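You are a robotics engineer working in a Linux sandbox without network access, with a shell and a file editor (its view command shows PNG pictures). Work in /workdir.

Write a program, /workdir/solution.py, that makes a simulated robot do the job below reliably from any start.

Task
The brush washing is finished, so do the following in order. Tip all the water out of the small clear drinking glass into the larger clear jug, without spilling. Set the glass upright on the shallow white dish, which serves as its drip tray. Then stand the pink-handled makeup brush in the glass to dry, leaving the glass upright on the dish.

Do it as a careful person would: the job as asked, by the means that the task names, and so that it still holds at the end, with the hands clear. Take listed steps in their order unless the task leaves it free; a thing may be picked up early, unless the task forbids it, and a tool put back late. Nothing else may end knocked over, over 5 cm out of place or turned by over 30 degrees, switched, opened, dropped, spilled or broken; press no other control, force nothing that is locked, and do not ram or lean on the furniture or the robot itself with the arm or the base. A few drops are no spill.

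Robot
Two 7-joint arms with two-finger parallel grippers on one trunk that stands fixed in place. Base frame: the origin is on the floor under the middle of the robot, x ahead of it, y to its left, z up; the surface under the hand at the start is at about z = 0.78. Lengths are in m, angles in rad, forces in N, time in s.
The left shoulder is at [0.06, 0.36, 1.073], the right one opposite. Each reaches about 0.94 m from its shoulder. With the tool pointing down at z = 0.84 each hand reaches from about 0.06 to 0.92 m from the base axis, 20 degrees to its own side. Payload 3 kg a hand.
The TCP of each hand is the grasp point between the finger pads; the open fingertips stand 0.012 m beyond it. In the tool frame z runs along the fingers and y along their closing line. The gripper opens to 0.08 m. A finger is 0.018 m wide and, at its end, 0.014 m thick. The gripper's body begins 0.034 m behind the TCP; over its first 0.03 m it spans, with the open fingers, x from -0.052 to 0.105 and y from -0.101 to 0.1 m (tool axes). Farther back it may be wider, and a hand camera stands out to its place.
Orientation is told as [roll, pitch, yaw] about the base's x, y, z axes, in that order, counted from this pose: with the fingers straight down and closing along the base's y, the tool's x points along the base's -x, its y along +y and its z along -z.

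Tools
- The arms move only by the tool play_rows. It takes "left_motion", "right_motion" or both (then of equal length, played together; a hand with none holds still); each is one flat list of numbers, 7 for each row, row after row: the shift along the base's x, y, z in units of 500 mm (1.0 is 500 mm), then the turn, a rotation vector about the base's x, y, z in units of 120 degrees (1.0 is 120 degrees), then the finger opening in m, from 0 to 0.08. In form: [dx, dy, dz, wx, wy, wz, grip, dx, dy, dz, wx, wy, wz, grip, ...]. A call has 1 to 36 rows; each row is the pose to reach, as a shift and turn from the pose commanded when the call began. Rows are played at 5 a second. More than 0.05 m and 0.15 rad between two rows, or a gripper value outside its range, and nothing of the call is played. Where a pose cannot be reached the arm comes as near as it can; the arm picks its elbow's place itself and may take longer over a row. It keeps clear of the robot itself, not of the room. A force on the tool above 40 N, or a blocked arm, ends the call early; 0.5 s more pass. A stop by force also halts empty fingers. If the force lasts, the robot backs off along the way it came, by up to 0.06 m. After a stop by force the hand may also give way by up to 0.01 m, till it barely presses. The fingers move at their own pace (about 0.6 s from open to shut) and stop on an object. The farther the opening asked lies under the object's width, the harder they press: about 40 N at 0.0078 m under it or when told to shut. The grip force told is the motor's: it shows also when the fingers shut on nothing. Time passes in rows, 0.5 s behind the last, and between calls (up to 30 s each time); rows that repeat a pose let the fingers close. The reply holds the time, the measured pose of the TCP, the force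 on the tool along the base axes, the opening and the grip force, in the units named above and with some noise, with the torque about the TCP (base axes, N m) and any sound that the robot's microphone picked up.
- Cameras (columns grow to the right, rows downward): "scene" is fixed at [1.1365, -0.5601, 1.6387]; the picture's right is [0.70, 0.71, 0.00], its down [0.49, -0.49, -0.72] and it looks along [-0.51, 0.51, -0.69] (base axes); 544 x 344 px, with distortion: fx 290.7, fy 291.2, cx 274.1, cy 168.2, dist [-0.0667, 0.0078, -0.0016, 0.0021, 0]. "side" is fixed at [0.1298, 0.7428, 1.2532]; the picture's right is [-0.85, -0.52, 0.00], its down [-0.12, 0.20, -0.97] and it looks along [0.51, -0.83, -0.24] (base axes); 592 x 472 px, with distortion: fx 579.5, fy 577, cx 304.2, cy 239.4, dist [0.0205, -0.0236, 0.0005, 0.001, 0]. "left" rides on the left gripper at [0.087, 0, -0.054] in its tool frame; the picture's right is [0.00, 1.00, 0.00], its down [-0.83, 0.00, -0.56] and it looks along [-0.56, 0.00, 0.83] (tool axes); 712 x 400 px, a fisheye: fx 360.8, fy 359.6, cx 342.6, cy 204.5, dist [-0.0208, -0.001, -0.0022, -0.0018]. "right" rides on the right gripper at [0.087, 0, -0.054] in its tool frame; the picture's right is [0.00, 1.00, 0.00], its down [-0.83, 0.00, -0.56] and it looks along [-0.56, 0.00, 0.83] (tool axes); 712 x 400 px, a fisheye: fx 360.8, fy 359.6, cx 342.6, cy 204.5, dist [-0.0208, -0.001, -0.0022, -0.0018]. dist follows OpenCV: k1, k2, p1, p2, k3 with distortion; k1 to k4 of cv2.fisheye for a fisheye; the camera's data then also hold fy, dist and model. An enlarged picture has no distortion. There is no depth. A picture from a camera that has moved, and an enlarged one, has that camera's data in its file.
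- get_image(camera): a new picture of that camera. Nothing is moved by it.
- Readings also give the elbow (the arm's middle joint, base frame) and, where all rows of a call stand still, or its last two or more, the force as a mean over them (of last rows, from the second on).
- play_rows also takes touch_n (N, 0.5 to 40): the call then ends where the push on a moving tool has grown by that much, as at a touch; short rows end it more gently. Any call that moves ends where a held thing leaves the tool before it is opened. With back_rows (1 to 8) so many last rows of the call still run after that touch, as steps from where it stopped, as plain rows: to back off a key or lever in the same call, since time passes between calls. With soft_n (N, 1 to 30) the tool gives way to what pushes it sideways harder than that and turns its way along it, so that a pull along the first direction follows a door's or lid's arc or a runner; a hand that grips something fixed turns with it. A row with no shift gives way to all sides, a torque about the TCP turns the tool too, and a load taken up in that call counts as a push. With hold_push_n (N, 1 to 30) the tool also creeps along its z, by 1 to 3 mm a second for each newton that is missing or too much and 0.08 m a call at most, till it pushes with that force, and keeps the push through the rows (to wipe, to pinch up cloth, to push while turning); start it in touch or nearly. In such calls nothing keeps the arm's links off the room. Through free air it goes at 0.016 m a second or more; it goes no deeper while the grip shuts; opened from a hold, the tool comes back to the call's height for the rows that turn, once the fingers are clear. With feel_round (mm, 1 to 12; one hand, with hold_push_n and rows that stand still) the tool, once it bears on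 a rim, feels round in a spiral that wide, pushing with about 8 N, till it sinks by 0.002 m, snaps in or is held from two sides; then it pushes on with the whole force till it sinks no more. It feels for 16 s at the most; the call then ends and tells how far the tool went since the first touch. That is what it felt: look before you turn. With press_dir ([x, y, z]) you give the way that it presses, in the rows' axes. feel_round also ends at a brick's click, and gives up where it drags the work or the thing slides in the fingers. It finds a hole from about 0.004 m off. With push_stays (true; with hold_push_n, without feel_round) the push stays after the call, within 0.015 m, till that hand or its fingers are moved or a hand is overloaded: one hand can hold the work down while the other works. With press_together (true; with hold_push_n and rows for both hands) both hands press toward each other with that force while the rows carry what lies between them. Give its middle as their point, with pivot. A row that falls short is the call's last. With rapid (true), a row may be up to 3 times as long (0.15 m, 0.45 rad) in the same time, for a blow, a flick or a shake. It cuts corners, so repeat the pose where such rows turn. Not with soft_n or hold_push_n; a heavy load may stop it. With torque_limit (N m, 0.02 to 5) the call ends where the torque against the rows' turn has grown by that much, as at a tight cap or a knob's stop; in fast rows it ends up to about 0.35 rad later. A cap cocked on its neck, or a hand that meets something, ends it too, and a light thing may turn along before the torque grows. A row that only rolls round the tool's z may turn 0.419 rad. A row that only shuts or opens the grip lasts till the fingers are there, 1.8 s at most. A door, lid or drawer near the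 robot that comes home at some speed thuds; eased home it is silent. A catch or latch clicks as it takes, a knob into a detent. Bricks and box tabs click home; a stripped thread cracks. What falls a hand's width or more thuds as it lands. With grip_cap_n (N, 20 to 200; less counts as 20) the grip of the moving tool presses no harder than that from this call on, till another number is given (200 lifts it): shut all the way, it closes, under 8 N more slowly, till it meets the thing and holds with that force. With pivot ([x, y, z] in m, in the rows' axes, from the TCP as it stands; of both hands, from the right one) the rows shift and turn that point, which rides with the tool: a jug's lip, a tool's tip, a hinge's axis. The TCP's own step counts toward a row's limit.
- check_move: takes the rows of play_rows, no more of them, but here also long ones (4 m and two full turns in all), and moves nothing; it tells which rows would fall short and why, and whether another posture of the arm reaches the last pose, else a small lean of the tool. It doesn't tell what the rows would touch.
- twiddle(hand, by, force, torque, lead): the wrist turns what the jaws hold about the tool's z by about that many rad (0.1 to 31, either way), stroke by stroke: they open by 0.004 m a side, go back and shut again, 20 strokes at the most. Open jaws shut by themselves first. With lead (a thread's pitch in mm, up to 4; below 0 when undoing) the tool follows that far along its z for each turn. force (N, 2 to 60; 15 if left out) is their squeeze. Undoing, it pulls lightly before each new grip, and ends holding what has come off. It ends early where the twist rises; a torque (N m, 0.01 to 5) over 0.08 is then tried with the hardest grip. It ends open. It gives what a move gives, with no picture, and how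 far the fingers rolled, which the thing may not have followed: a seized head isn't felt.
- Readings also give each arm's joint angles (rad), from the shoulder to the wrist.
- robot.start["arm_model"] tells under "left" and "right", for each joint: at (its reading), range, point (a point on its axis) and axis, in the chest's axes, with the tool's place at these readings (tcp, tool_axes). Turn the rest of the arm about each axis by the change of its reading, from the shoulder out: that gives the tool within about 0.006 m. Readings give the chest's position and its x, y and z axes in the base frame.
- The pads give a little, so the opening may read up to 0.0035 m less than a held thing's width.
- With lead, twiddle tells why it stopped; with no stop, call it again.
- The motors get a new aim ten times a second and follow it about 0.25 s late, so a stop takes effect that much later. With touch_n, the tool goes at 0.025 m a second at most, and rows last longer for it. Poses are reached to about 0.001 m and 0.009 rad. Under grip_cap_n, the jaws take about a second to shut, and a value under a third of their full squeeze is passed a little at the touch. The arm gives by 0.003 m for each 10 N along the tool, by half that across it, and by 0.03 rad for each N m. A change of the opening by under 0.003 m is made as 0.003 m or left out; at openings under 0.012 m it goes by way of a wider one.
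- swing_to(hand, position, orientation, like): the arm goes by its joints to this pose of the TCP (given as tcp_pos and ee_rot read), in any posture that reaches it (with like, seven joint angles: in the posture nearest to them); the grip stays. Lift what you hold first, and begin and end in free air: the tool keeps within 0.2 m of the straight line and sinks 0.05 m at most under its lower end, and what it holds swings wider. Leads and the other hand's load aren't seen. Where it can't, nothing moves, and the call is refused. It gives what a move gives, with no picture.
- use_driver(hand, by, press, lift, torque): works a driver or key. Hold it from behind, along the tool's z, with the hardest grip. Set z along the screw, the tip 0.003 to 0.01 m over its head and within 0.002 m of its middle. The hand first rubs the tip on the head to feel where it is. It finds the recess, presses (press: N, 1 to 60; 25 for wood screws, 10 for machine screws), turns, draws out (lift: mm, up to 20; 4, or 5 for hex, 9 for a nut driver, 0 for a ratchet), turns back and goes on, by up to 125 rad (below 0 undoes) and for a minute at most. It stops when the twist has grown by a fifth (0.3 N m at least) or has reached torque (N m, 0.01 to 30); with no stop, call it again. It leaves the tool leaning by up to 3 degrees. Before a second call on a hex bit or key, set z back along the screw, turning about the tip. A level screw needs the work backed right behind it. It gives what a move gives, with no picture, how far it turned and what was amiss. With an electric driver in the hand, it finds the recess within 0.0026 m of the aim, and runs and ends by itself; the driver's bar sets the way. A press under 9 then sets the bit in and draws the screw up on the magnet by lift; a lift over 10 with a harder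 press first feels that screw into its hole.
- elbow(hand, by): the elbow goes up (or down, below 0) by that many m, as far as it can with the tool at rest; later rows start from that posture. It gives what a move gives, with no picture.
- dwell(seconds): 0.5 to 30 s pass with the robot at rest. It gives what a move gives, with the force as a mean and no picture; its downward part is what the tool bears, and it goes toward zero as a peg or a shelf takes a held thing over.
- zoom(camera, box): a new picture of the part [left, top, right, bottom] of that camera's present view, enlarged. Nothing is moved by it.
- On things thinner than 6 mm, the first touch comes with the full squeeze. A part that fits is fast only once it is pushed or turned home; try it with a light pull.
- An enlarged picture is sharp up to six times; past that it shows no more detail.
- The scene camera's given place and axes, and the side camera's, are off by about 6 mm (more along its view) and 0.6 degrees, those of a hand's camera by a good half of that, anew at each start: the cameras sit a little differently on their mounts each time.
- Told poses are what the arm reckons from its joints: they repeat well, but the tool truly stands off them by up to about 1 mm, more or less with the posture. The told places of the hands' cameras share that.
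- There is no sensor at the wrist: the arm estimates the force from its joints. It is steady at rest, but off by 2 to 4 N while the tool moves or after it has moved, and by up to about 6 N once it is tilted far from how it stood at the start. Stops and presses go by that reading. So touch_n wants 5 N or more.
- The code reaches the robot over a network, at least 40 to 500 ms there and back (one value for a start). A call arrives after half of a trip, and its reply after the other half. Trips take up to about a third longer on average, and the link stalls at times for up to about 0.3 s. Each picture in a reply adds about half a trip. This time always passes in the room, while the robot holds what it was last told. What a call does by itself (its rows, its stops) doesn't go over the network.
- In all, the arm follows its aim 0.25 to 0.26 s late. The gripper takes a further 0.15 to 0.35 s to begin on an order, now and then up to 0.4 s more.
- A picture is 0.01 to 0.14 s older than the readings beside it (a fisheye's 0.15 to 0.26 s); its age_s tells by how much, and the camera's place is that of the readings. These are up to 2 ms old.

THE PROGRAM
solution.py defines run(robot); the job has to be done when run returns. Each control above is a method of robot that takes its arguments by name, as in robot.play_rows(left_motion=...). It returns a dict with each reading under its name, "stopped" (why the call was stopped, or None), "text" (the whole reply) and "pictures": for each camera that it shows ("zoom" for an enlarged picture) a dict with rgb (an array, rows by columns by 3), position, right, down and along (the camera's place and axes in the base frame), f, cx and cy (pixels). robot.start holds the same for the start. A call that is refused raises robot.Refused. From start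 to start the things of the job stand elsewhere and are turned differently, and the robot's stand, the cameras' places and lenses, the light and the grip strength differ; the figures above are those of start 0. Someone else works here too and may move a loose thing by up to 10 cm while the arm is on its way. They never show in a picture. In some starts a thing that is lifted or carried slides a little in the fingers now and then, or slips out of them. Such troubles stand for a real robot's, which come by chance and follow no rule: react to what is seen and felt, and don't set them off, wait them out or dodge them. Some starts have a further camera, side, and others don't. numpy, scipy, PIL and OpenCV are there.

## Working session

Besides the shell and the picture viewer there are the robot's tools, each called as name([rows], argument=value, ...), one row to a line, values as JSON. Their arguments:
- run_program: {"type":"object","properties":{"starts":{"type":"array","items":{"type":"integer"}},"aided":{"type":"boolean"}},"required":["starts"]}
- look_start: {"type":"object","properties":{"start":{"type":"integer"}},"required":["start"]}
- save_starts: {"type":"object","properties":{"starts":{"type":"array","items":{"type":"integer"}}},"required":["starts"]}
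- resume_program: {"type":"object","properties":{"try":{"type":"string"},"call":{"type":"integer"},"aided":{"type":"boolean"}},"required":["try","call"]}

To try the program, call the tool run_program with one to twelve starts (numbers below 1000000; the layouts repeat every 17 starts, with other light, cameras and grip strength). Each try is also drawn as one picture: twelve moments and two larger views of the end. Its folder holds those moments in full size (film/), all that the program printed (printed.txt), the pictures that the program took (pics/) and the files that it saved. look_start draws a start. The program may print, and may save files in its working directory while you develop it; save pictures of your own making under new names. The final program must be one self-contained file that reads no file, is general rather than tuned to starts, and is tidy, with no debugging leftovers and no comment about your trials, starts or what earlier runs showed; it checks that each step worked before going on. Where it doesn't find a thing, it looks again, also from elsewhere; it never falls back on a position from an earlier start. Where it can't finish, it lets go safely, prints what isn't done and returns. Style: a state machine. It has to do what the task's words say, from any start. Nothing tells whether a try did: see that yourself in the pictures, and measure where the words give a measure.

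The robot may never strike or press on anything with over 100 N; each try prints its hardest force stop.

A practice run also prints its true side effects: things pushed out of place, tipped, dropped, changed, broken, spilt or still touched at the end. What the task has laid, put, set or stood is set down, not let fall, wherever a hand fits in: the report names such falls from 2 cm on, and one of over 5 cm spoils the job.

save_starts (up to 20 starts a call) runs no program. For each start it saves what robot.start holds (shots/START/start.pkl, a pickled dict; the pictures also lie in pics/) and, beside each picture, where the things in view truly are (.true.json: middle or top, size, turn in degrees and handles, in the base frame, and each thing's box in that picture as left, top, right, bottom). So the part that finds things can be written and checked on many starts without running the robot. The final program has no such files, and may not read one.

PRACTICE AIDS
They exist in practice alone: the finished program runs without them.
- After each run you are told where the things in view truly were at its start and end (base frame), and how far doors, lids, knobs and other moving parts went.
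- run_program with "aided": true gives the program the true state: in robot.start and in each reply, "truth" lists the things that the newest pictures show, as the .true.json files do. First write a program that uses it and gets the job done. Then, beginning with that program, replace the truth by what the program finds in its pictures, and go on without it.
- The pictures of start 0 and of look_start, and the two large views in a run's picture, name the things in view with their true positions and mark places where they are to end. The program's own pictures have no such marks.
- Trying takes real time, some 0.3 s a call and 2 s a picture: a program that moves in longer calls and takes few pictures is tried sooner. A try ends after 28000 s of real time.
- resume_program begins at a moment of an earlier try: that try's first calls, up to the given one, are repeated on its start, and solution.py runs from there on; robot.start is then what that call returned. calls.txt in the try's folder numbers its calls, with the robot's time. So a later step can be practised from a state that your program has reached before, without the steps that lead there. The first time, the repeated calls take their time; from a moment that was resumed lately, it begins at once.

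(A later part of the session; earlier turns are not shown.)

```bash
cd /workdir && cat src/d_find.py
```

```text
# ---------------------------------------------------------------------------------------------
# Finding things. A finder returns None where the pictures don't show the thing clearly.
# ---------------------------------------------------------------------------------------------

def circle(count):
    """Radial and tangential directions of a level circle."""
    radial = heading(np.linspace(0, 2 * np.pi, count, endpoint=False))
    return radial, np.cross(UP, radial)


class Outline:
    """Edges of a round thing: rings (weight, radius, possible heights), maybe a wall (foot, rim, height)."""

    def __init__(self, rings, wall=None):
        self.rings, self.wall = rings, wall

    def score(self, view, feet, blur, count=48, axes=np.eye(3)):
        """How well the picture shows the thing with its foot at each of the places."""
        turn = np.swapaxes(axes, -1, -2)
        radial, tangents = circle(count)
        weights, supports = [], []
        for weight, radius, *heights in self.rings:
            rings = [feet[:, None] + (radius * radial + z * UP) @ turn for z in heights]
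            supports.append(np.max([view.support(r, tangents @ turn, blur).mean(1) for r in rings], 0))
            weights.append(weight)
        if self.wall:
            points, rise = self.sides(view, feet, count // 4)
            supports.append((view.support(points, rise, blur) * rise[..., 2]).mean(1))
            weights.append(0.5)
        return np.average(supports, 0, weights)

    def sides(self, view, feet, count):
        """Points and directions of the two lines where the view grazes the wall."""
        foot, rim, height = self.wall
        eye = view.position - feet
        graze = (foot + (rim - foot) * eye[:, 2] / height) / np.hypot(eye[:, 0], eye[:, 1])
        radial = heading(bearing(eye)[:, None] + np.arccos(np.minimum(graze, 1))[:, None] * [-1, 1])
        radial = np.repeat(radial, count, 1)
        rise = (rim - foot) * radial + height * UP
        shares = np.tile(np.linspace(0.15, 0.95, count), 2)[:, None]
        return feet[:, None] + foot * radial + shares * rise, rise / height * (graze < 0.9)[:, None, None]

    def strike(self, view, foot):
        """Rub out the thing's edges, so that they aren't taken for those of another."""
        radial = heading(np.linspace(0, 2 * np.pi, 49))
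        for _, radius, *heights in self.rings:
            for z in heights:
                view.strike(foot + radius * radial + z * UP)
        if self.wall:
            for side in np.split(self.sides(view, foot[None], 8)[0][0], 2):
                view.strike(side)


GLASS_WALL = (GLASS_FOOT, GLASS_RIM, GLASS_HEIGHT)
FULL_GLASS = Outline([(1.3, 0.0385, 0.094), (0.4, 0.032, 0.021, 0.024, 0.027), (0.4, 0.033, 0.004)], GLASS_WALL)
GLASS = Outline([(1.3, 0.0385, 0.094), (0.3, 0.032, 0.002)], GLASS_WALL)
NEAR_GLASS = Outline([(1.3, 0.0378, 0.0945), (0.3, 0.032, 0.003)], GLASS_WALL)
HELD_GLASS = Outline([(1, 0.0364, 0.095), (0.7, 0.0305, 0.006)])
JUG = Outline([(1, 0.0585, 0.145), (0.7, 0.050, 0.033, 0.038, 0.043, 0.048), (0.7, 0.0515, 0.007)],
              (JUG_FOOT, JUG_RIM, JUG_HEIGHT))
DISH = Outline([(2, 0.0535, 0.023), (0.7, 0.030, 0.009)])


def find_round(view, outline, around, reach, least=0.24):
    """Foot of an upright round thing that stands on the table, within reach of a place."""
    step = np.linalg.norm(view.position - around) / 110
    span = np.arange(-reach, reach, step)
    feet = around + lattice(span, span, [0.0])[:, :, 0]
    scores = outline.score(view, feet.reshape(-1, 3), 2, 16).reshape(feet.shape[:2])
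    peaks = ndimage.maximum_filter(scores, 5) == scores
    feet, scores = feet[peaks], scores[peaks]
    on_table = view.at(view.bare, feet[:, None] + 0.085 * circle(24)[0]).mean(1) > 0.2
    fits = [climb(lambda trials: outline.score(view, trials, 1.2), foot, step / 2, (2, 2, 0), 3)
            for foot in feet[np.argsort(-scores * on_table)[:4]] if on_table.any()]
    foot, score = max(fits, key=lambda fit: fit[1], default=(None, 0))
    TRACE.append((score, max((other for place, other in fits if apart(place, foot) > 0.02), default=0)))  #DEV
    return foot if score > least else None


def place_near_glass(view, foot):
    """Refine the foot of a glass close to the camera, judging its distance by its size."""
    fit, _ = climb(lambda trials: NEAR_GLASS.score(view, trials, 2, 96), foot, 0.001, 4, 3)
    return at(fit, foot[2])


def find_handle(views, jug):
    """Place of the upright bar of the jug's handle."""
    bars = jug + JUG_HANDLE * circle(72)[0]
    scores = 0
    for view in views:
        across = np.cross(UP, heading(bearing(bars - view.position)))
        for side in (-0.007, 0.007):
            points = (bars + side * across)[:, None] + np.linspace(0.035, 0.12, 12)[:, None] * UP
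            scores = scores + view.support(points, UP, 1.2).mean(1)
        arm = jug + (bars - jug)[:, None] * np.linspace(0.7, 0.95, 6)[:, None] + 0.135 * UP
        scores = scores + view.support(arm, (bars - jug)[:, None] / JUG_HANDLE, 3).mean(1) * 2
    best = int(np.argmax(scores))
    rival = np.roll(scores, -best)[6:-5].max()
    TRACE.append((scores[best], rival, bars[best]))  #DEV
    return bars[best] if scores[best] > 1.4 * rival else None


def find_held_glass(view, tool, guess):
    """Pose of the glass's foot in the tool frame; it may have slid and pitched between the pads."""
    rim = guess[0] + GLASS_HEIGHT * guess[1][:, 2]

    def poses(trials):
        axes = Rotation.from_rotvec(np.outer(trials[:, 3], [0, 1, 0])).as_matrix() @ guess[1]
        return trials[:, :3] - GLASS_HEIGHT * axes[..., 2], axes

    def score(trials, blur):
        feet, axes = poses(trials)
        return HELD_GLASS.score(view, tool[0] + feet @ tool[1].T, blur, 64, tool[1] @ axes)

    fit, _ = climb(lambda trials: score(trials, 5), np.r_[rim, 0], (0.002, 0.002, 0.002, 0.06), (7, 1, 7, 3), 2)
    fit, value = climb(lambda trials: score(trials, 3), fit, (0.0007, 0.0005, 0.0007, 0.015), 2, 2)
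    TRACE.append((value,))  #DEV
    return tuple(part[0] for part in poses(fit[None])) if value > 0.1 else None


def water_tint(view, foot, axes):
    """How much bluer a glass that leans forward is in its lowest corner than at the sides of its wall."""
    radial = heading(bearing(axes.T @ -UP) + np.array([-1.1, -0.9, -0.25, 0, 0.25, 0.9, 1.1]))
    colours = view.at(blurred(view.colours, 2), foot + lattice_points(radial) @ axes.T)
    return colours


def find_clutter(views):
    """Places of the coloured or dark things that stand on the table."""
    spots = lattice(np.arange(0.2, 1.1, 0.005), np.arange(-0.75, 0.75, 0.005), [TABLE + 0.015])[:, :, 0]
    seen, plain, bare = np.zeros((3, *spots.shape[:2]), bool)
    for view in views:
        redness, blueness, lightness = np.moveaxis(view.at(view.colours, spots), 2, 0)
        shown = view.at(view.lit, spots) > 0.99
        seen |= shown
        plain |= shown & (redness < 0.2) & (blueness > -0.25) & (lightness > -0.8)
        bare |= view.at(view.bare, spots) > 0.99
    behind_edge = np.cumsum(bare, 0) > 10
    return np.unique(np.round(spots[seen & ~plain & behind_edge][:, :2] / 0.02), axis=0) * 0.02


def brush_score(view, middles, ways):
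    """How well the picture shows the brush with its handle's middle there and its bristles that way."""
    across = np.cross(ways, middles - view.position)
    across /= np.linalg.norm(across, axis=1, keepdims=True) + 1e-9

    def mean(image, along, aside):
        spots = lattice(along, aside).reshape(-1, 2)
        points = middles[:, None] + spots[:, :1] * ways[:, None] + spots[:, 1:] * across[:, None]
        return view.at(image, points).mean(1)

    half = BRUSH_HANDLE / 2
    handle = (BRUSH_HANDLE - 0.004) * np.linspace(0, 1, 24) ** 1.5 - half + 0.002
    past = np.linspace(half, half + 0.02, 6)
    pink = mean(view.pink, handle, [-0.003, 0, 0.003]) - mean(view.pink, handle[::2], [-0.012, 0.012])
    pink -= 0.7 * mean(view.pink, np.r_[-past, past], [0.0])
    return pink * (1 + 0.5 * mean(view.dark, half + np.linspace(0.04, 0.07, 4), [-0.008, 0, 0.008]))


def find_lying_brush(view, around, reach):
    """Middle of the pink handle and the way to the bristles, for the brush on the table."""
    def score(trials):
        return brush_score(view, trials[:, :3], heading(trials[:, 3]) + BRUSH_SLOPE * UP)

    span = np.arange(-reach, reach, 0.004)
    middles = at(around, TABLE + BRUSH_LEVEL) + lattice(span, span, [0.0]).reshape(-1, 3)
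    pink = view.at(view.pink, middles[:, None])[:, 0]
    middles = middles[np.argsort(-pink)[:600]]
    yaws = rad(np.arange(0, 360, 7.5))
    trials = np.c_[np.repeat(middles, len(yaws), 0), np.tile(yaws, len(middles))]
    start = trials[np.argmax(score(trials))]
    fit, value = climb(score, start, (0.002, 0.002, 0, 0.04), (2, 2, 0, 2), 3)
    TRACE.append((value,))  #DEV
    return (fit[:3], unit(heading(fit[3]) + BRUSH_SLOPE * UP)) if value > 0.4 else None


def find_held_brush(view, tool, guess):
    """Like find_lying_brush, in the tool frame, for a brush that may have slid between the pads."""
    def lines(trials):
        turns = Rotation.from_rotvec(np.outer(trials[:, 2], [0, 1, 0]))
        ways = turns.apply(guess[1])
        return turns.apply(guess[0]) + trials[:, :1] * ways + trials[:, 1:2] * np.cross(ways, [0, 1, 0]), ways

    def score(trials):
        middles, ways = lines(trials)
        return brush_score(view, tool[0] + middles @ tool[1].T, ways @ tool[1].T)

    fit, value = climb(score, np.zeros(3), (0.003, 0.003, 0.05), (10, 4, 10), 3)
    TRACE.append((value,))  #DEV
    return tuple(part[0] for part in lines(fit[None])) if value > 0.4 else None


def brush_stands(views, glass):
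    """Whether the pictures show the brush standing in the glass, bristles up."""
    def score(trials):
        ways = np.c_[trials[:, 2:], np.ones(len(trials))]
        ways /= np.linalg.norm(ways, axis=1, keepdims=True)
        tips = glass + np.c_[trials[:, :2], np.full(len(trials), GLASS_FLOOR)]
        mouths = trials[:, :2] + (GLASS_HEIGHT - GLASS_FLOOR) * trials[:, 2:]
        inside = np.maximum(np.hypot(*trials[:, :2].T), np.hypot(*mouths.T)) < GLASS_RIM + 0.003
        return inside * np.min([brush_score(v, tips + BRUSH_HANDLE / 2 * ways, ways) for v in views], 0)

    fit, value = climb(score, np.zeros(4), (0.008, 0.008, 0.12, 0.12), (4, 4, 6, 6), 3)
    TRACE.append((value, fit))  #DEV
    return value > 0.15
```

```bash
cd /workdir && cat src/b_arm.py
```

```text
# ---------------------------------------------------------------------------------------------
# Arm model and planning
# ---------------------------------------------------------------------------------------------

# Balls (x, y, z, radius in the tool frame) that cover gripper, camera and wrist.
HAND_BALLS = np.array(
    [(0, y, -0.055, 0.022) for y in (-0.082, -0.04, 0, 0.04, 0.082)]
    + [(0, y, -0.08, 0.03) for y in (-0.075, -0.03, 0.03, 0.075)]
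    + [(-0.038, 0, -0.075, 0.02), (0.087, 0, -0.054, 0.018)]
    + [(0, y, -0.125, 0.03) for y in (-0.065, 0.065)]
    + [(0, y, -0.012, 0.013) for y in (-0.05, 0.05)]
    + [(0, 0, z, 0.047) for z in (-0.14, -0.18, -0.22, -0.25)])
NO_LOAD = np.zeros((0, 4))


class Arm:
    """Kinematics of one arm, for many postures at once."""

    def __init__(self, model, chest, chest_axes):
        self.zero = np.array(model["at"])
        self.low, self.high = np.array(model["range"]).T
        self.points = chest + np.array(model["point"]) @ chest_axes
        self.axes = np.array([unit(a) for a in model["axis"]]) @ chest_axes
        self.tcp = chest + np.array(model["tcp"]) @ chest_axes
        self.tool = Rotation.from_matrix((np.array(model["tool_axes"]) @ chest_axes).T).as_matrix()
        self.skews = np.array([np.cross(np.eye(3), a) for a in self.axes])
        self.shoulder, elbow, wrist = self.points[[0, 3, 4]]
        fore = self.axes[4] * np.sign(self.axes[4] @ (wrist - elbow))
        side = self.axes[5]
        self.link_balls = [
            (2, (self.shoulder + elbow) / 2, 0.08), (3, elbow + 0.045 * self.axes[3], 0.07),
            (3, elbow - 0.045 * self.axes[3], 0.07), (3, wrist - 0.33 * fore, 0.07),
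            (4, wrist - 0.24 * fore, 0.062), (4, wrist - 0.16 * fore + 0.05 * side, 0.045),
            (4, wrist - 0.09 * fore + 0.08 * side, 0.04), (4, wrist + 0.08 * side, 0.052),
            (4, wrist, 0.056)]

    def frames(self, q):
        """How each link is turned and shifted from the model's posture."""
        change = np.atleast_2d(q) - self.zero
        turn, shift = np.tile(np.eye(3), (len(change), 1, 1)), np.zeros((len(change), 3))
        turns, shifts = [], []
        for angle, skew, point in zip(change.T[..., None, None], self.skews, self.points):
            joint = np.eye(3) + np.sin(angle) * skew + (1 - np.cos(angle)) * (skew @ skew)
            shift = shift + np.einsum("nij,nj->ni", turn, point - joint @ point)
            turn = turn @ joint
            turns.append(turn)
            shifts.append(shift)
        return np.stack(turns, 1), np.stack(shifts, 1)

    def forward(self, q):
        """Tool positions, tool axes and Jacobians."""
        turns, shifts = self.frames(q)
        tcp = turns[:, 6] @ self.tcp + shifts[:, 6]
        axes = np.einsum("nkij,kj->nki", turns, self.axes)
        points = np.einsum("nkij,kj->nki", turns, self.points) + shifts
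        jacobian = np.concatenate([np.cross(axes, tcp[:, None] - points), axes], 2)
        return tcp, turns[:, 6] @ self.tool, jacobian.transpose(0, 2, 1)

    def pose(self, q):
        position, axes, _ = self.forward(q)
        return position[0], axes[0]

    def solve(self, q, position, axes, rounds):
        """Postures near q that reach the poses by least joint motion, and by how much they miss."""
        q = np.array(np.atleast_2d(q), float)
        low, high = self.low + 0.03, self.high - 0.03
        weight = np.array([1, 1, 1, 0.3, 0.3, 0.3])
        for left in range(rounds, -1, -1):
            now, now_axes, jacobian = self.forward(q)
            miss = np.c_[position - now, turn_between(now_axes, axes)] * weight
            if not left:
                return q, np.linalg.norm(miss, axis=1)
            free = np.ones(q.shape, bool)
            for _ in range(2):
                j = jacobian * weight[:, None] * free[:, None]
                jt = j.transpose(0, 2, 1)
                step = (jt @ np.linalg.solve(j @ jt + 1e-4 * np.eye(6), miss[..., None]))[..., 0]
                free &= ~(((q <= low) & (step < 0)) | ((q >= high) & (step > 0)))
            step *= np.minimum(1, 0.4 / (np.abs(step).max(1, keepdims=True) + 1e-9))
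            q = np.clip(q + step, low, high)

    def balls(self, q, load=NO_LOAD):
        """Centres and radii of the balls that cover the links, then the hand and its load."""
        tool_balls = [(6, self.tcp + self.tool @ b[:3], b[3]) for b in np.r_[HAND_BALLS, load]]
        links, centres, radii = map(np.array, zip(*self.link_balls, *tool_balls))
        turns, shifts = self.frames(q)
        return np.einsum("nkij,kj->nki", turns[:, links], centres) + shifts[:, links], radii


def gap_to_post(centres, radii, post):
    """Least distance of each set of balls from an upright cylinder (x, y, radius, top)."""
    out = np.hypot(centres[..., 0] - post[0], centres[..., 1] - post[1]) - post[2]
    over = centres[..., 2] - post[3]
    gap = np.hypot(np.maximum(out, 0), np.maximum(over, 0)) + np.minimum(np.maximum(out, over), 0)
    return (gap - radii).min(-1)


class Planner:
    """Chooses among ways to do a step, for one arm, with the other arm where it is now."""

    def __init__(self, arm, q, other, other_q, posts):
        self.arm, self.q, self.posts = arm, q, posts
        self.bases = [(*a.shoulder[:2], 0.11, a.shoulder[2] + 0.08) for a in (arm, other)]
        centres, self.other_radii = other.balls(other_q)
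        self.other_centres = centres[0]

    def room(self, q, load=NO_LOAD):
        """Least clearance of each posture from the table, the things and the robot."""
        centres, radii = self.arm.balls(q, load)
        links = len(self.arm.link_balls)
        gaps = [(centres[:, :links, 2] - radii[:links]).min(1) - TABLE]
        gaps += [gap_to_post(centres, radii, post) for post in self.posts]
        gaps += [gap_to_post(centres[:, 5:], radii[5:], base) - 0.02 for base in self.bases]
        between = np.linalg.norm(centres[:, :, None] - self.other_centres, axis=-1)
        gaps.append((between - radii[:, None] - self.other_radii).min((1, 2)) - 0.04)
        return np.min(gaps, 0)

    def choose(self, options, from_here=False, least_room=-0.02):
        """Pick the best of the options (label, cost, key poses).

        The arm follows the key poses in straight lines, from its present posture or from any.
        Returns the label and the posture at the first key pose, or None if nothing is feasible.
        """
        arm = self.arm
        ways = [way if from_here else way[::-1] for _, _, way in options]
        paths = [[way[0]] for way in ways]
        for k in range(len(ways[0]) - 1):
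            n = max(steps_between(way[k], way[k + 1], 0.05, 0.2) for way in ways)
            for path, way in zip(paths, ways):
                path += blend(way[k], way[k + 1], np.arange(1, n + 1) / n)
        places = np.array([[pose[0] for pose in path] for path in paths])
        axes = np.array([[pose[1] for pose in path] for path in paths])

        seeds = self.q[None]
        if not from_here:
            count = max(30, 600 // len(options))
            spread = np.random.default_rng(0).uniform(arm.low, arm.high, (count, 7))
            seeds = np.r_[seeds, spread * [0.5, 0.7, 0.4, 1, 1, 1, 1]]
        which = np.repeat(np.arange(len(options)), len(seeds))
        q = np.tile(seeds, (len(options), 1))
        room, slack, elbow = np.full((3, len(q)), np.inf)
        for k in range(places.shape[1]):
            q, miss = arm.solve(q, places[which, k], axes[which, k], 3 if k else 30)
            good = miss < 0.002
            if not good.any():
                return None
            q, which, room, slack, elbow = (a[good] for a in (q, which, room, slack, elbow))
            room = np.minimum(room, self.room(q))
            stretch = q[:, 3:4] - 0.45
            slack = np.minimum(slack, np.c_[q - arm.low, arm.high - q, stretch].min(1))
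            elbow = np.minimum(elbow, arm.balls(q)[0][:, 1:3, 2].mean(1) - arm.shoulder[2])

        cost = np.array([option[1] for option in options])[which]
        cost = cost + 40 * np.maximum(0.04 - room, 0) + 60 * np.maximum(0.005 - room, 0)
        cost += 2 * np.maximum(0.35 - slack, 0) + 4 * np.maximum(0.17 - elbow, 0)
        if not from_here:
            cost += 0.05 * np.abs(q - self.q).sum(1) + 0.15 * np.abs(q[:, 2])
        cost[room < least_room] = np.inf
        best = int(np.argmin(cost))
        self.report = (cost[best], room[best], slack[best], elbow[best])  #DEV
        if not np.isfinite(cost[best]):
            return None
        return options[which[best]][0], self.q if from_here else q[best]

    def route(self, goal, load):
        """Postures that lead to the goal by the joints, lifted where the way would hang low."""
        hops = int(np.ceil(np.abs(goal - self.q).max() / 1.3))
        best_room, best_stops = -np.inf, None
        for lift in (0.0, 0.06, 0.12, 0.2, 0.3):
            stops = np.linspace(self.q, goal, max(hops, 3 if lift else 1) + 1)
            if lift:
                places, axes, _ = self.arm.forward(stops[1:-1])
                stops[1:-1] = self.arm.solve(stops[1:-1], places + lift * UP, axes, 20)[0]
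            way = np.concatenate([np.linspace(a, b, 12) for a, b in zip(stops, stops[1:])])
            centres, radii = self.arm.balls(way, load)
            height = (centres[..., 2] - radii).min(1) - TABLE - JUG_HEIGHT
            room = np.minimum(height, self.room(way, load))
            if room.min() > best_room + 0.005:
                best_room, best_stops = room.min(), stops[1:]
            if best_room > min(0.04, room[0] - 0.01, room[-1] - 0.01):
                break
        return best_stops


# ---------------------------------------------------------------------------------------------
# Moving and sensing
# ---------------------------------------------------------------------------------------------

OPEN = 0.08


class Setback(Exception):
    """A step did not work out as planned."""


class Hand:
    """One arm with its gripper and camera. All hands share the newest readings."""

    def __init__(self, robot, side, readings):
        self.robot, self.side, self.readings = robot, side, readings
        self.arm = Arm(robot.start["arm_model"][side], np.array(robot.start["chest position"]),
                       np.array(robot.start["chest axes"]))
        self.opening = OPEN
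        self.load = NO_LOAD
        self.other = None
        self.camera_shift = np.zeros(3)

    def call(self, control, **arguments):
        try:
            reply = getattr(self.robot, control)(**arguments)
        except self.robot.Refused as refusal:
            raise Setback(f"{control} was refused: {refusal}") from None
        self.readings.update(reply)
        return reply

    def read(self, name):
        return np.array(self.readings[f"{self.side}_{name}"], float)

    @property
    def pose(self):
        return self.read("tcp_pos"), Rotation.from_euler("xyz", self.read("ee_rot")).as_matrix() @ FINGERS_DOWN

    @property
    def width(self):
        return float(self.read("grip_width"))

    def planner(self, posts):
        return Planner(self.arm, self.read("joint angles"), self.other.arm,
                       self.other.read("joint angles"), posts)

    def play(self, poses, **options):
        """Play the poses as rows. Tells whether they ran to their end."""
        for first in range(0, len(poses), 36):
            here, axes = self.pose
            rows = [np.r_[(p - here) / 0.5, turn_between(axes, r) / rad(120), self.opening]
                    for p, r in poses[first:first + 36]]
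            motion = {f"{self.side}_motion": np.concatenate(rows).tolist()}
            if self.call("play_rows", **motion, **options)["stopped"]:
                return False
        return True

    def glide(self, *goals, step=0.025):
        """Go through the poses in straight lines, easing in and out of each."""
        poses = [self.pose]
        for goal in goals:
            n = steps_between(poses[-1], goal, step, 3.4 * step)
            poses += blend(poses[-1], goal, (1 - np.cos(np.pi * np.arange(1, n + 1) / n)) / 2)
        if not self.play(poses[1:]):
            raise Setback(f"the {self.side} hand was stopped: {self.readings['stopped']}")
        self.expect(goals[-1])

    def feel(self, goal, step, force):
        """Go slowly toward the pose until something is touched. Tells whether it was."""
        n = steps_between(self.pose, goal, step, 0.05)
        return not self.play(blend(self.pose, goal, np.arange(1, n + 1) / n), touch_n=force)

    def expect(self, goal):
        if steps_between(self.pose, goal, 0.008, 0.06) > 1:
            raise Setback(f"the {self.side} hand fell short of its goal")

    def travel(self, posture, posts):
        """Go to the posture by the joints, through free air."""
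        for stop in self.planner(posts).route(posture, self.load):
            position, axes = self.arm.pose(stop)
            angles = Rotation.from_matrix(axes @ FINGERS_DOWN).as_euler("xyz")
            reply = self.call("swing_to", hand=self.side, position=position.tolist(),
                              orientation=angles.tolist(), like=stop.tolist())
            if reply["stopped"]:
                raise Setback(f"the {self.side} hand was stopped: {reply['stopped']}")

    def fingers(self, opening, **options):
        self.opening = opening
        self.play([self.pose] * 2, **options)

    def wait(self, seconds):
        self.call("dwell", seconds=seconds)

    def look(self):
        picture = self.call("get_image", camera=self.side)["pictures"][self.side]
        return View(picture, self.pose[1] @ self.camera_shift)
```

```bash
cd /workdir && cat dev/stub_job.py
```

```text
class View:
    def __init__(s,p,shift): s.p=p
GRIP_HEIGHT,GRIP_DIP,GRIP_AHEAD=0.055,rad(4.5),0.0055
def glass_grip(foot,yaw): return foot+GRIP_HEIGHT*UP-GRIP_AHEAD*heading(yaw),aim(yaw,GRIP_DIP)
def backed(pose,yaw,by): return pose[0]-by*heading(yaw),pose[1]
def lookout(place,yaw): return at(place,TABLE+.26)-.10*heading(yaw),aim(yaw,rad(35))
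def run(robot):
    try: go(robot)
    except Setback as e: say('SETBACK',e); print('SETBACK',e)
    finally: pickle.dump(LOG,open('log.pkl','wb')); open('dbg.txt','w').write('\n'.join(TXT))
import pickle
LOG=[];TXT=[]
np.set_printoptions(precision=4,suppress=True,linewidth=200)
def say(*a): TXT.append(' '.join(str(x) for x in a))
def go(robot):
    rd=dict(robot.start); L,R=Hand(robot,'left',rd),Hand(robot,'right',rd); L.other,R.other=R,L
    T={}
    def upd():
        for t in rd['truth']:
            n=t['name']
            if n not in ('rinse glass','water jug','trinket dish','makeup brush'): continue
            if n=='makeup brush' and abs(t['yaw']-176)<2.5 and t['centre'][1]>-.12 and t['centre'][2]<.8: continue
            if n in T and n in still and apart(T[n]['centre'],t['centre'])>.004: say('MOVED',n,T[n]['centre'],t['centre'],'t',rd['time'])
            T[n]=t
    still={'rinse glass','water jug','trinket dish','makeup brush'}
    upd()
    def snap(h,name):
        v=h.look(); upd(); LOG.append((name,h.side,v.p,dict(T={k:dict(x) for k,x in T.items()},pose=h.pose,other=h.other.pose,width=h.width)))
        say(name,'t',rd['time'],h.pose[0],'w',h.width,'F',h.read('ft_force'),'q',h.read('joint angles'),rd['stopped'])
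    def inhand(h,n):
        t=T[n]; p,Q=h.pose; say('   inhand',n,Q.T@(np.array(t['centre'])-p),'tilt',t['tilt'],'yaw',t['yaw'],t['centre'])
    def jug():
        J=T['water jug']; return at(J['centre'],TABLE)-.0135*heading(rad(J['yaw']))
    def place(n): return at(T[n]['centre'],TABLE)
    def posts(): return [(*jug()[:2],JUG_HANDLE,TABLE+JUG_HEIGHT)]
    def choose(h,opts,ps,**k):
        pl=h.planner(ps); r=pl.choose(opts,**k); say('plan',r and r[0],r and r[1],np.array(getattr(pl,'report',0)))
        if r is None: raise Setback('no plan')
        return r
    def goto(h,pose):
        h.travel(choose(h,[(0,0,[pose])],[])[1],posts())
    def watch(h,pt,az0,far=.30,high=.32):
        opts=[]; dep=np.arctan2(high,far)
        for az in az0+rad(np.arange(-40,41,10)):
            cam=pt-far*heading(az)+high*UP
            for A in (aim(az,dep-rad(34)),aim(az+np.pi,np.pi-dep-rad(34))):
                opts.append((round(az,2),abs(az-az0),[(cam-A@[.087,0,-.054],A)]))
        h.travel(choose(h,opts,posts())[1],posts())
    goto(L,(np.array([.5,.24,1.22]),aim(np.pi,rad(80)))); snap(L,'surveyL')
    goto(R,(np.array([.5,-.24,1.22]),aim(np.pi,rad(80)))); snap(R,'surveyR')
    if jug()[0]<.45:
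        goto(L,(np.array([.33,.24,1.22]),aim(np.pi,rad(80)))); snap(L,'surveyL')
        goto(R,(np.array([.33,-.24,1.22]),aim(np.pi,rad(80)))); snap(R,'surveyR')
    watch(R,place('trinket dish'),rad(80),.26,.36); snap(R,'d_watch')
    for _ in range(3):
        g=place('rinse glass')
        def way(yaw): G=glass_grip(g,yaw); return [lookout(g,yaw),backed(G,yaw,.065),G]
        yaw,q=choose(L,[(y,.5*abs(y+rad(40)),way(y)) for y in rad(np.arange(-110,31,10))],posts())
        L.travel(q,posts()); snap(L,'g_hover')
        if apart(g,place('rinse glass'))>.005: continue
        L.glide(way(yaw)[1]); snap(L,'g_pre')
        if apart(g,place('rinse glass'))>.005: L.glide(raised(L.pose,.2)); continue
        L.feel(way(yaw)[2],.005,7); snap(L,'g_in')
        if apart(g,place('rinse glass'))>.005: L.glide(backed(L.pose,yaw,.065)); L.glide(raised(L.pose,.2)); continue
        break
    L.fingers(0,grip_cap_n=45); snap(L,'g_shut'); still.discard('rinse glass'); inhand(L,'rinse glass')
    p,Q=L.pose; foot=Q.T@(g-p); L.load=np.array([[*(foot+Q.T@UP*z),.045] for z in (.025,.07)])
    L.glide(raised(L.pose,.19)); snap(L,'g_up'); inhand(L,'rinse glass')
    lip=Q.T@(g+GLASS_HEIGHT*UP+GLASS_RIM*heading(yaw)-p)
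    def pour(yaw,t):
        A=aim(yaw,GRIP_DIP+t); return at(j,TABLE+JUG_HEIGHT+max(.016+GLASS_HEIGHT*np.cos(t),.022))-.01*heading(yaw)-A@lip,A
    def jlook(yaw): return at(j,TABLE+.24)-.16*heading(yaw),aim(yaw,GRIP_DIP+rad(30))
    for _ in range(3):
        j=jug()
        yaw,_=choose(L,[(y,.1*abs(y-yaw),[L.pose,jlook(y)]+[pour(y,rad(t)) for t in (40,75,112)]) for y in rad(np.arange(-160,91,10))],[],from_here=True)
        L.glide(jlook(yaw),step=.018); snap(L,'j_look'); inhand(L,'rinse glass')
        if apart(j,jug())>.005: continue
        L.glide(pour(yaw,rad(40)),step=.018); snap(L,'j_near'); inhand(L,'rinse glass')
        if apart(j,jug())>.005: L.glide(jlook(yaw)); continue
        break
    L.play([pour(yaw,rad(t)) for t in np.arange(42,112.1,2)]); L.wait(2); snap(L,'drained'); inhand(L,'rinse glass')
    L.play([pour(yaw,rad(t)) for t in np.arange(108,74,-4)]); snap(L,'emptied')
    L.glide(raised(L.pose,.1))
    for _ in range(3):
        d=place('trinket dish')
        def way(yaw): G=glass_grip(d+DISH_FLOOR*UP,yaw); return [lookout(d,yaw),raised(G,.04),G,backed(G,yaw,.065),raised(backed(G,yaw,.065),.16)]
        yaw,q=choose(L,[(y,.1*abs(y+rad(10)),way(y)) for y in rad(np.arange(-110,61,10))],posts())
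        L.travel(q,posts()); snap(L,'d_hover'); inhand(L,'rinse glass')
        if apart(d,place('trinket dish'))>.005: continue
        L.glide(way(yaw)[1]); snap(L,'d_near'); snap(R,'d_nearR'); inhand(L,'rinse glass')
        if apart(d,place('trinket dish'))>.005: L.glide(way(yaw)[0]); continue
        break
    W=way(yaw); L.glide(raised(W[2],.014)); say('touch',L.feel(raised(W[2],-.008),.0015,6),L.pose[0][2]-W[2][0][2]); snap(L,'d_touch'); snap(R,'d_touchR'); inhand(L,'rinse glass')
    L.fingers(OPEN); L.load=NO_LOAD; L.glide(backed(L.pose,yaw,.065),step=.01); snap(L,'d_back'); say(T['rinse glass'],T['trinket dish']['centre']); still.add('rinse glass')
    L.glide(W[4]); snap(L,'d_up'); snap(R,'d_upR')
    def posts(): return [(*jug()[:2],JUG_HANDLE,TABLE+JUG_HEIGHT),(*place('rinse glass')[:2],GLASS_RIM,TABLE+DISH_FLOOR+GLASS_HEIGHT)]
    watch(L,place('rinse glass')+.11*UP,rad(-80),.33,.26); snap(L,'s_watch')
    HOLD=.114; PRE=rad(10); LEAN=rad(15)
    for _ in range(3):
        B=T['makeup brush']; by=rad(B['yaw']); b=place('makeup brush'); tip=b-.0865*heading(by)
        G=(at(tip+HOLD*heading(by),TABLE+.015),aim(by+np.pi,np.pi/2-PRE)@np.diag([-1,-1,1]))
        lk=(at(b+.03*heading(by),TABLE+.2),aim(by,rad(80)))
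        W=[lk,raised(G,.06),G]
        _,q=choose(R,[(0,0,W)],posts()); R.travel(q,posts()); snap(R,'b_hover')
        if apart(b,place('makeup brush'))>.005: continue
        R.opening=.045
        R.glide(W[1]); snap(R,'b_near')
        if apart(b,place('makeup brush'))>.005: R.glide(W[0]); continue
        break
    R.glide(raised(G,.02)); say('touch',R.feel(G,.004,7)); R.fingers(0,grip_cap_n=40); snap(R,'b_shut'); still.discard('makeup brush'); inhand(R,'makeup brush')
    axis=G[1].T@heading(by); tipin=-HOLD*axis; R.load=np.array([[*(axis*s),.02] for s in (-.1,-.05,.04)])
    R.glide(raised(G,.22)); snap(R,'b_up'); inhand(R,'makeup brush')
    for _ in range(3):
        g=place('rinse glass')
        def way(yaw):
            A=aim(yaw,PRE+LEAN); S=(at(g,TABLE+DISH_FLOOR+GLASS_FLOOR)-.016*heading(yaw)-A@tipin,A)
            return [raised(backed(S,yaw,.06),.2),raised(S,.115),S,raised(backed(S,yaw,.05),.04),raised(backed(S,yaw,.08),.16)]
        reach=np.arctan2(*(g-R.arm.shoulder)[1::-1])
        yaw,q=choose(R,[(y,.2*abs(y-reach),way(y)) for y in reach+rad(np.arange(-80,81,10))],posts()[:1])
        W=way(yaw); R.travel(q,posts()); snap(L,'s_hoverL'); inhand(R,'makeup brush')
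        if apart(g,place('rinse glass'))>.005: continue
        R.glide(W[1]); snap(L,'s_nearL'); inhand(R,'makeup brush')
        if apart(g,place('rinse glass'))>.005: continue
        break
    R.glide(raised(W[2],.02)); say('touch',R.feel(raised(W[2],-.003),.0015,5),R.pose[0][2]-W[2][0][2]); snap(L,'s_inL'); inhand(R,'makeup brush')
    R.fingers(.05); R.load=NO_LOAD; R.glide(W[3],step=.012); snap(R,'s_back'); R.glide(W[4]); snap(R,'s_up'); snap(L,'s_upL')
    say(T['makeup brush'],T['rinse glass'])
```

```bash
cd /workdir && cat dev/v1.py dev/ev1.py dev/data.py dev/across.py dev/sheet.py; ls runs; ls runs/012_start10; cat runs/012_start10/dbg.txt | cut -c1-220 | head -70; ls /tmp/C1.pkl
```

```text
import sys; sys.path.insert(0,'/workdir/dev')
from data import *
for f in ('a_head','c_view','d_find'):
    if os.path.exists(f'/workdir/src/{f}.py'): exec(open(f'/workdir/src/{f}.py').read())
Ls=logs()
def calibrated():
    if os.path.exists('/tmp/C1.pkl'): return pickle.load(open('/tmp/C1.pkl','rb'))
    out={s:{side:np.mean([mount_error(View(p,0),r['pose']) for n,c,p,r in L if n in names],0) for side,names in (('left',('surveyL','g_hover')),('right',('surveyR','d_watch')))} for s,L in Ls.items()}
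    pickle.dump(out,open('/tmp/C1.pkl','wb')); return out
C=calibrated()
def truth(r,n):
    t=r['T'][n]; c=at(t['centre'],TABLE)
    if n=='water jug': c=c-.0135*heading(rad(t['yaw']))
    if n=='rinse glass': c[2]=t['centre'][2]-.0477
    return c
def views(names,only=None):
    for s,L in Ls.items():
        if only and s not in only: continue
        for n,(c,p,r) in {n:(c,p,r) for n,c,p,r in L if n in names}.items(): yield s,n,View(p,r['pose'][1]@C[s][c]),r
def ring(radius, height, count):
    a = np.linspace(0, 2 * np.pi, count, endpoint=False)
    return np.c_[radius * np.cos(a), radius * np.sin(a), np.full(count, height)], np.c_[-np.sin(a), np.cos(a), 0 * a]
exec(open('/workdir/dev/v1.py').read())
CASES=[('rinse glass','FULL_GLASS','surveyL'),('rinse glass','FULL_GLASS','g_hover'),('rinse glass','GLASS','g_pre'),('water jug','JUG','surveyL'),('water jug','JUG','j_look'),('water jug','JUG','j_near'),('trinket dish','DISH','surveyR'),('trinket dish','DISH','d_watch'),('trinket dish','DISH','d_hover'),('trinket dish','DISH','d_nearR'),('trinket dish','DISH','s_watch'),('trinket dish','DISH','s_upL'),('water jug','JUG','g_hover'),('water jug','JUG','surveyR'),('trinket dish','DISH','surveyL'),('trinket dish','DISH','d_upR'),('rinse glass','GLASS','d_back'),('rinse glass','GLASS','d_upR'),('rinse glass','GLASS','s_watch'),('rinse glass','GLASS','s_nearL'),('rinse glass','GLASS','s_upL')]
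def evaluate(cases):
    for obj,sh,name in cases:
        E=[];T=[];bad=[]
        for s,n,v,r in views([name]):
            c=truth(r,obj); j=truth(r,'water jug')
            if obj=='rinse glass' and name[0] in 'ds' and name!='surveyL': c[2]=TABLE+DISH_FLOOR
            if obj!='water jug': JUG.strike(v,j+[.002,.001,0])
            if c[2]>TABLE+.004: DISH.strike(v,truth(r,'trinket dish')+[.001,.001,0])
            f=find_round(v,globals()[sh],c+[.011,.023,0],.35 if 'survey' in name else .13); T.append(TRACE[-1])
            if f is not None and obj=='rinse glass' and name in('g_pre','d_back'): f=place_near_glass(v,f)
            if f is None or apart(f,c)>.012: bad.append((s,'none' if f is None else 'WRONG')); continue
            d=f-c; h=unit((c-v.position)*[1,1,0]); E.append([d@h*1e3,d@np.cross(UP,h)*1e3])
        E,T=np.array(E),np.array(T)
        print(f"{obj[-5:]:6}{name:9} bias {E.mean(0).round(1)} sd {E.std(0).round(1)} max {np.abs(E).max(0).round(1)} true {T[:,0].min():.2f}/{T[:,0].mean():.2f} rival {T[:,1].mean():.2f}/{T[:,1].max():.2f} bad {bad}",flush=True)
import pickle,glob,os,numpy as np,sys
np.set_printoptions(precision=4,suppress=True,linewidth=200)
sys.path.insert(0,'/workdir/dev')
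def logs(pats=('runs/007_start*','runs/012_start*')):
    out={}
    for p in pats:
        for d in sorted(glob.glob('/workdir/'+p)):
            if os.path.exists(d+'/log.pkl'): out[int(d.split('start')[1])]=pickle.load(open(d+'/log.pkl','rb'))
    return dict(sorted(out.items()))
def shots():
    return {int(d.split('/')[-2]):pickle.load(open(d,'rb')) for d in sorted(glob.glob('/workdir/shots/*/start.pkl'))}
import sys; sys.path.insert(0,'/workdir/dev')
from data import *; import cv2
name=sys.argv[1]; W=int(sys.argv[2]); n=int(sys.argv[3]); box=eval(sys.argv[4]) if len(sys.argv)>4 and sys.argv[4] else (0,0,712,400)
Ls=logs(); sel=eval(sys.argv[5]) if len(sys.argv)>5 else list(Ls)
ims=[]
for s in sel:
    ps=[p for nm,c,p,r in Ls[s] if nm==name]
    if not ps: continue
    im=ps[-1]['rgb'][box[1]:box[3],box[0]:box[2],::-1]; k=W/im.shape[1]
    im=cv2.resize(im,None,fx=k,fy=k,interpolation=cv2.INTER_AREA if k<1 else cv2.INTER_CUBIC); cv2.putText(im,str(s),(4,16),0,.55,(0,0,255),2); ims.append(im)
while len(ims)%n: ims.append(ims[0]*0)
cv2.imwrite('/tmp/a.png',np.vstack([np.hstack(ims[i:i+n]) for i in range(0,len(ims),n)]))
import sys,pickle,cv2,numpy as np
L=pickle.load(open(sys.argv[1]+'/log.pkl','rb')); sel=sys.argv[2].split(',') if len(sys.argv)>2 and sys.argv[2] else None; W=int(sys.argv[3]) if len(sys.argv)>3 else 480; n=int(sys.argv[4]) if len(sys.argv)>4 else 3
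ims=[]
for name,c,p,r in L:
    if sel and name not in sel and c not in sel: continue
    im=p['rgb'][...,::-1]; H=W*400//712; s=min(W/im.shape[1],H/im.shape[0]); im=cv2.resize(im,None,fx=s,fy=s,interpolation=cv2.INTER_AREA); o=np.zeros((H,W,3),np.uint8); o[:im.shape[0],:im.shape[1]]=im[:H,:W]
    cv2.putText(o,name,(4,16),0,.55,(0,0,255),2); ims.append(o)
while len(ims)%n: ims.append(ims[0]*0)
cv2.imwrite('/tmp/a.png',np.vstack([np.hstack(ims[i:i+n]) for i in range(0,len(ims),n)]))
002_start9
004_start0
005_start0
006_start0
007_start1
007_start2
007_start3
007_start4
007_start5
007_start6
007_start7
007_start8
007_start9
008_start5
009_start5
010_start5
011_start5
012_start10
012_start11
012_start12
012_start13
012_start14
012_start15
012_start16
012_start18
012_start19
012_start20
012_start23
012_start24
calls.txt
dbg.txt
film
film.png
log.pkl
pics
printed.txt
solution.py
plan 0 [ 0.243  -0.2148  0.0032  1.897   0.043   1.6286  0.245 ] [0.0347 0.0705 1.1399 0.3264]
surveyL t 2.0 [0.5006 0.2412 1.2204] w 0.0801 F [-0.7  0.4  0.8] q [ 0.222 -0.213  0.017  1.894  0.049  1.63   0.241] None
plan 0 [ 0.2517 -0.2148 -0.0044  1.8971  0.0418  1.6285  0.2464] [0.0571 0.2319 1.1398 0.3263]
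surveyR t 3.8 [ 0.5004 -0.2405  1.2202] w 0.0801 F [0.6 2.2 1.7] q [ 0.237 -0.213  0.005  1.895  0.047  1.63   0.241] None
plan 1.4 [ 0.3144 -0.0606 -0.1018  2.097   0.0266  1.0929 -1.1956] [0.1419 0.2251 0.9399 0.3204]
d_watch t 7.9 [ 0.5816 -0.2437  1.0886] w 0.0801 F [-0.1 -0.2  1.2] q [ 0.291 -0.059 -0.079  2.096  0.028  1.094 -1.197] None
plan -1.2217304763960306 [-0.3115  0.1823  0.0262  2.0553  1.0932  1.1615  1.0247] [0.4753 0.0449 0.9212 0.1601]
g_hover t 11.4 [0.6504 0.3893 1.0402] w 0.0801 F [-0.9  2.   0.5] q [-0.248  0.18  -0.04   2.056  1.1    1.168  1.023] None
g_pre t 14.2 [0.6609 0.3625 0.8349] w 0.0801 F [-0.6  2.8  3. ] q [-0.443  0.796  0.11   1.892  1.487  1.442  0.464] None
g_in t 17.8 [0.6832 0.3006 0.8342] w 0.0801 F [0.  2.8 1.1] q [-0.372  0.81   0.171  1.874  1.566  1.351  0.466] None
g_shut t 20.0 [0.6833 0.3009 0.8345] w 0.0736 F [0.4 3.3 1.1] q [-0.374  0.808  0.171  1.874  1.566  1.351  0.466] None
   inhand rinse glass [-0.0061  0.0001  0.0057] tilt 0 yaw 156.0 [0.685, 0.296, 0.828]
g_up t 22.5 [0.6832 0.3012 1.0246] w 0.0736 F [-0.9  4.2 -1.7] q [-0.403  0.384  0.204  2.033  1.569  1.365  0.737] None
   inhand rinse glass [-0.0061  0.0001  0.006 ] tilt 0 yaw 156.0 [0.685, 0.296, 1.018]
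plan -2.0943951023931953 [-0.403  0.384  0.204  2.033  1.569  1.365  0.737] [0.2353 0.1414 0.2849 0.1655]
j_look t 26.9 [0.718  0.2624 1.021 ] w 0.0736 F [ 2.   2.3 -0.6] q [-0.18   0.777  0.147  1.166  0.686  1.77   0.944] None
   inhand rinse glass [-0.0069  0.0007  0.0058] tilt 30 yaw 111.0 [0.717, 0.262, 1.012]
j_near t 28.9 [0.6732 0.1855 1.0105] w 0.0723 F [ 2.3  1.  -1.5] q [-0.045  0.543  0.147  1.529  0.637  1.491  0.946] None
   inhand rinse glass [-0.0062  0.0003  0.0087] tilt 39 yaw 110.0 [0.672, 0.184, 1.0]
drained t 39.7 [0.6531 0.1511 1.0033] w 0.0723 F [ 1.1 -0.3 -2.3] q [ 0.517  0.3   -0.077  1.883 -0.536  0.991  1.798] None
   inhand rinse glass [-0.0071  0.0002  0.0084] tilt 111 yaw 172.0 [0.658, 0.16, 0.999]
emptied t 42.4 [0.6678 0.1754 0.9971] w 0.0723 F [-0.4  0.3 -1.5] q [0.215 0.356 0.045 1.775 0.166 1.065 1.218] None
plan 0.0 [ 0.9049  0.1243 -0.0407  2.1592 -1.4287  0.6773 -1.156 ] [1.4832 0.0113 0.7191 0.1683]
d_hover t 50.1 [ 0.5108 -0.0754  1.0398] w 0.0707 F [-3.1  1.1 -3.3] q [ 0.846  0.126  0.019  2.157 -1.431  0.684 -1.152] None
   inhand rinse glass [-0.0049 -0.0004  0.0135] tilt 28 yaw -140.0 [0.519, -0.075, 1.028]
d_near t 52.6 [ 0.6055 -0.0753  0.8839] w 0.0707 F [-0.9  1.7 -5. ] q [ 0.949  0.675 -0.103  1.934 -2.152  1.117 -0.407] None
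d_nearR t 52.6 [ 0.5813 -0.2437  1.089 ] w 0.0801 F [-0.7 -0.2  0.7] q [ 0.29  -0.059 -0.079  2.096  0.028  1.094 -1.194] None
   inhand rinse glass [-0.0059 -0.0004  0.013 ] tilt 3 yaw -144.0 [0.618, -0.075, 0.877]
touch True 0.009099999999999886
d_touch t 56.0 [ 0.606  -0.0748  0.8521] w 0.0707 F [ 0.3  2.  -2.5] q [ 0.946  0.75  -0.096  1.895 -2.147  1.138 -0.375] None
d_touchR t 56.0 [ 0.5814 -0.2437  1.0889] w 0.0801 F [-0.5 -0.4  0.2] q [ 0.29  -0.059 -0.079  2.096  0.028  1.094 -1.194] None
   inhand rinse glass [-0.006  -0.0008  0.0135] tilt 2 yaw -143.0 [0.619, -0.074, 0.845]
d_back t 59.9 [ 0.5407 -0.0746  0.8518] w 0.0801 F [ 0.6  2.2 -2.8] q [ 1.019  0.677 -0.058  2.049 -2.087  1.241 -0.339] None
{'name': 'rinse glass', 'centre': [0.612, -0.075, 0.836], 'size': [0.078, 0.074, 0.095], 'yaw': -145.0, 'tilt': 0, 'foot_top_z': [0.788, 0.883]} [0.612, -0.075, 0.792]
d_up t 62.2 [ 0.5401 -0.075   1.0031] w 0.0801 F [-0.5  0.9 -2.1] q [ 1.004  0.321 -0.061  2.162 -2.033  1.126 -0.569] None
d_upR t 62.2 [ 0.5814 -0.2436  1.0889] w 0.0801 F [-0.3 -0.2  0. ] q [ 0.29  -0.059 -0.079  2.096  0.028  1.094 -1.194] None
plan -1.4 [ 0.3465 -0.0985 -0.0346  2.0918  0.3175  1.0226 -1.2339] [0.2198 0.1985 0.9451 0.3226]
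s_watch t 67.7 [0.572  0.1513 1.1251] w 0.0801 F [ 0.  -0.3  0.3] q [ 0.346 -0.096 -0.033  2.089  0.321  1.025 -1.236] None
plan 0 [ 0.1438  0.023  -0.0009  2.3059 -0.241   0.7883 -1.6261] [0.0763 0.1494 0.7166 0.249 ]
b_hover t 69.6 [ 0.5781 -0.3064  0.9799] w 0.0801 F [-0.2  0.2  1.2] q [ 0.25   0.024 -0.108  2.302 -0.234  0.792 -1.635] None
b_near t 71.5 [ 0.5767 -0.3041  0.8548] w 0.045 F [-0.4  1.4  1.5] q [ 0.01   0.302  0.07   2.29   0.255  0.613 -2.072] None
touch False
b_shut t 76.6 [ 0.5766 -0.3042  0.795 ] w 0.0195 F [-0.2  0.8  1.6] q [-0.007  0.45   0.091  2.267  0.274  0.496 -2.11 ] None
   inhand makeup brush [-0.0276 -0.0005  0.0039] tilt 0 yaw -69.0 [0.567, -0.278, 0.796]
b_up t 79.2 [ 0.5773 -0.3033  1.015 ] w 0.0195 F [-0.2  0.8  0.1] q [-0.017  0.012  0.079  2.197  0.197  0.995 -1.991] None
   inhand makeup brush [-0.0271  0.0004  0.0038] tilt 0 yaw -69.0 [0.567, -0.278, 1.016]
plan 0.8257455556799232 [ 0.3871 -0.1398  0.0722  2.3369  2.014   0.3734  0.9477] [0.3846 0.0486 0.3632 0.263 ]
s_hoverL t 87.4 [0.572  0.1517 1.125 ] w 0.0801 F [-1.8 -0.1 -0.3] q [ 0.346 -0.098 -0.035  2.089  0.321  1.025 -1.237] None
   inhand makeup brush [-0.0175  0.0011  0.0012] tilt 75 yaw 49.0 [0.577, -0.115, 1.089]
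s_nearL t 89.3 [0.572  0.1518 1.1251] w 0.0801 F [-1.7  0.5  0.1] q [ 0.346 -0.098 -0.035  2.089  0.321  1.025 -1.237] None
   inhand makeup brush [-0.0171  0.0014  0.0012] tilt 75 yaw 49.0 [0.618, -0.07, 1.004]
touch False -0.0024155441969538893
s_inL t 94.6 [0.572  0.1516 1.125 ] w 0.0801 F [-1.6  1.2  0.5] q [ 0.346 -0.098 -0.033  2.089  0.321  1.025 -1.237] None
   inhand makeup brush [-0.0165  0.0007  0.0016] tilt 75 yaw 49.0 [0.618, -0.07, 0.887]
s_back t 98.1 [ 0.5878 -0.1015  0.945 ] w 0.0504 F [-2.7  1.   2.5] q [0.363 0.187 0.045 2.33  2.433 0.592 0.426] None
s_up t 100.0 [ 0.5662 -0.1245  1.0652] w 0.0504 F [-3.3  1.7  2.8] q [ 0.361 -0.131  0.063  2.412  2.115  0.436  0.805] None
s_upL t 100.0 [0.5719 0.1515 1.1249] w 0.0801 F [-0.8  1.3  0.3] q [ 0.346 -0.096 -0.033  2.089  0.321  1.026 -1.237] None
{'name': 'makeup brush', 'centre': [0.625, -0.07, 0.871], 'size': [0.173, 0.031, 0.031], 'yaw': 46.0, 'tilt': 56, 'foot_top_z': [0.79, 0.952]} {'name': 'rinse glass', 'centre': [0.612, -0.075, 0.836], 'size': [0.078, 0.0
/tmp/C1.pkl
```

```bash
cd /workdir && python dev/sheet.py runs/012_start10 "" 400 4
```

```text
(no output)
```

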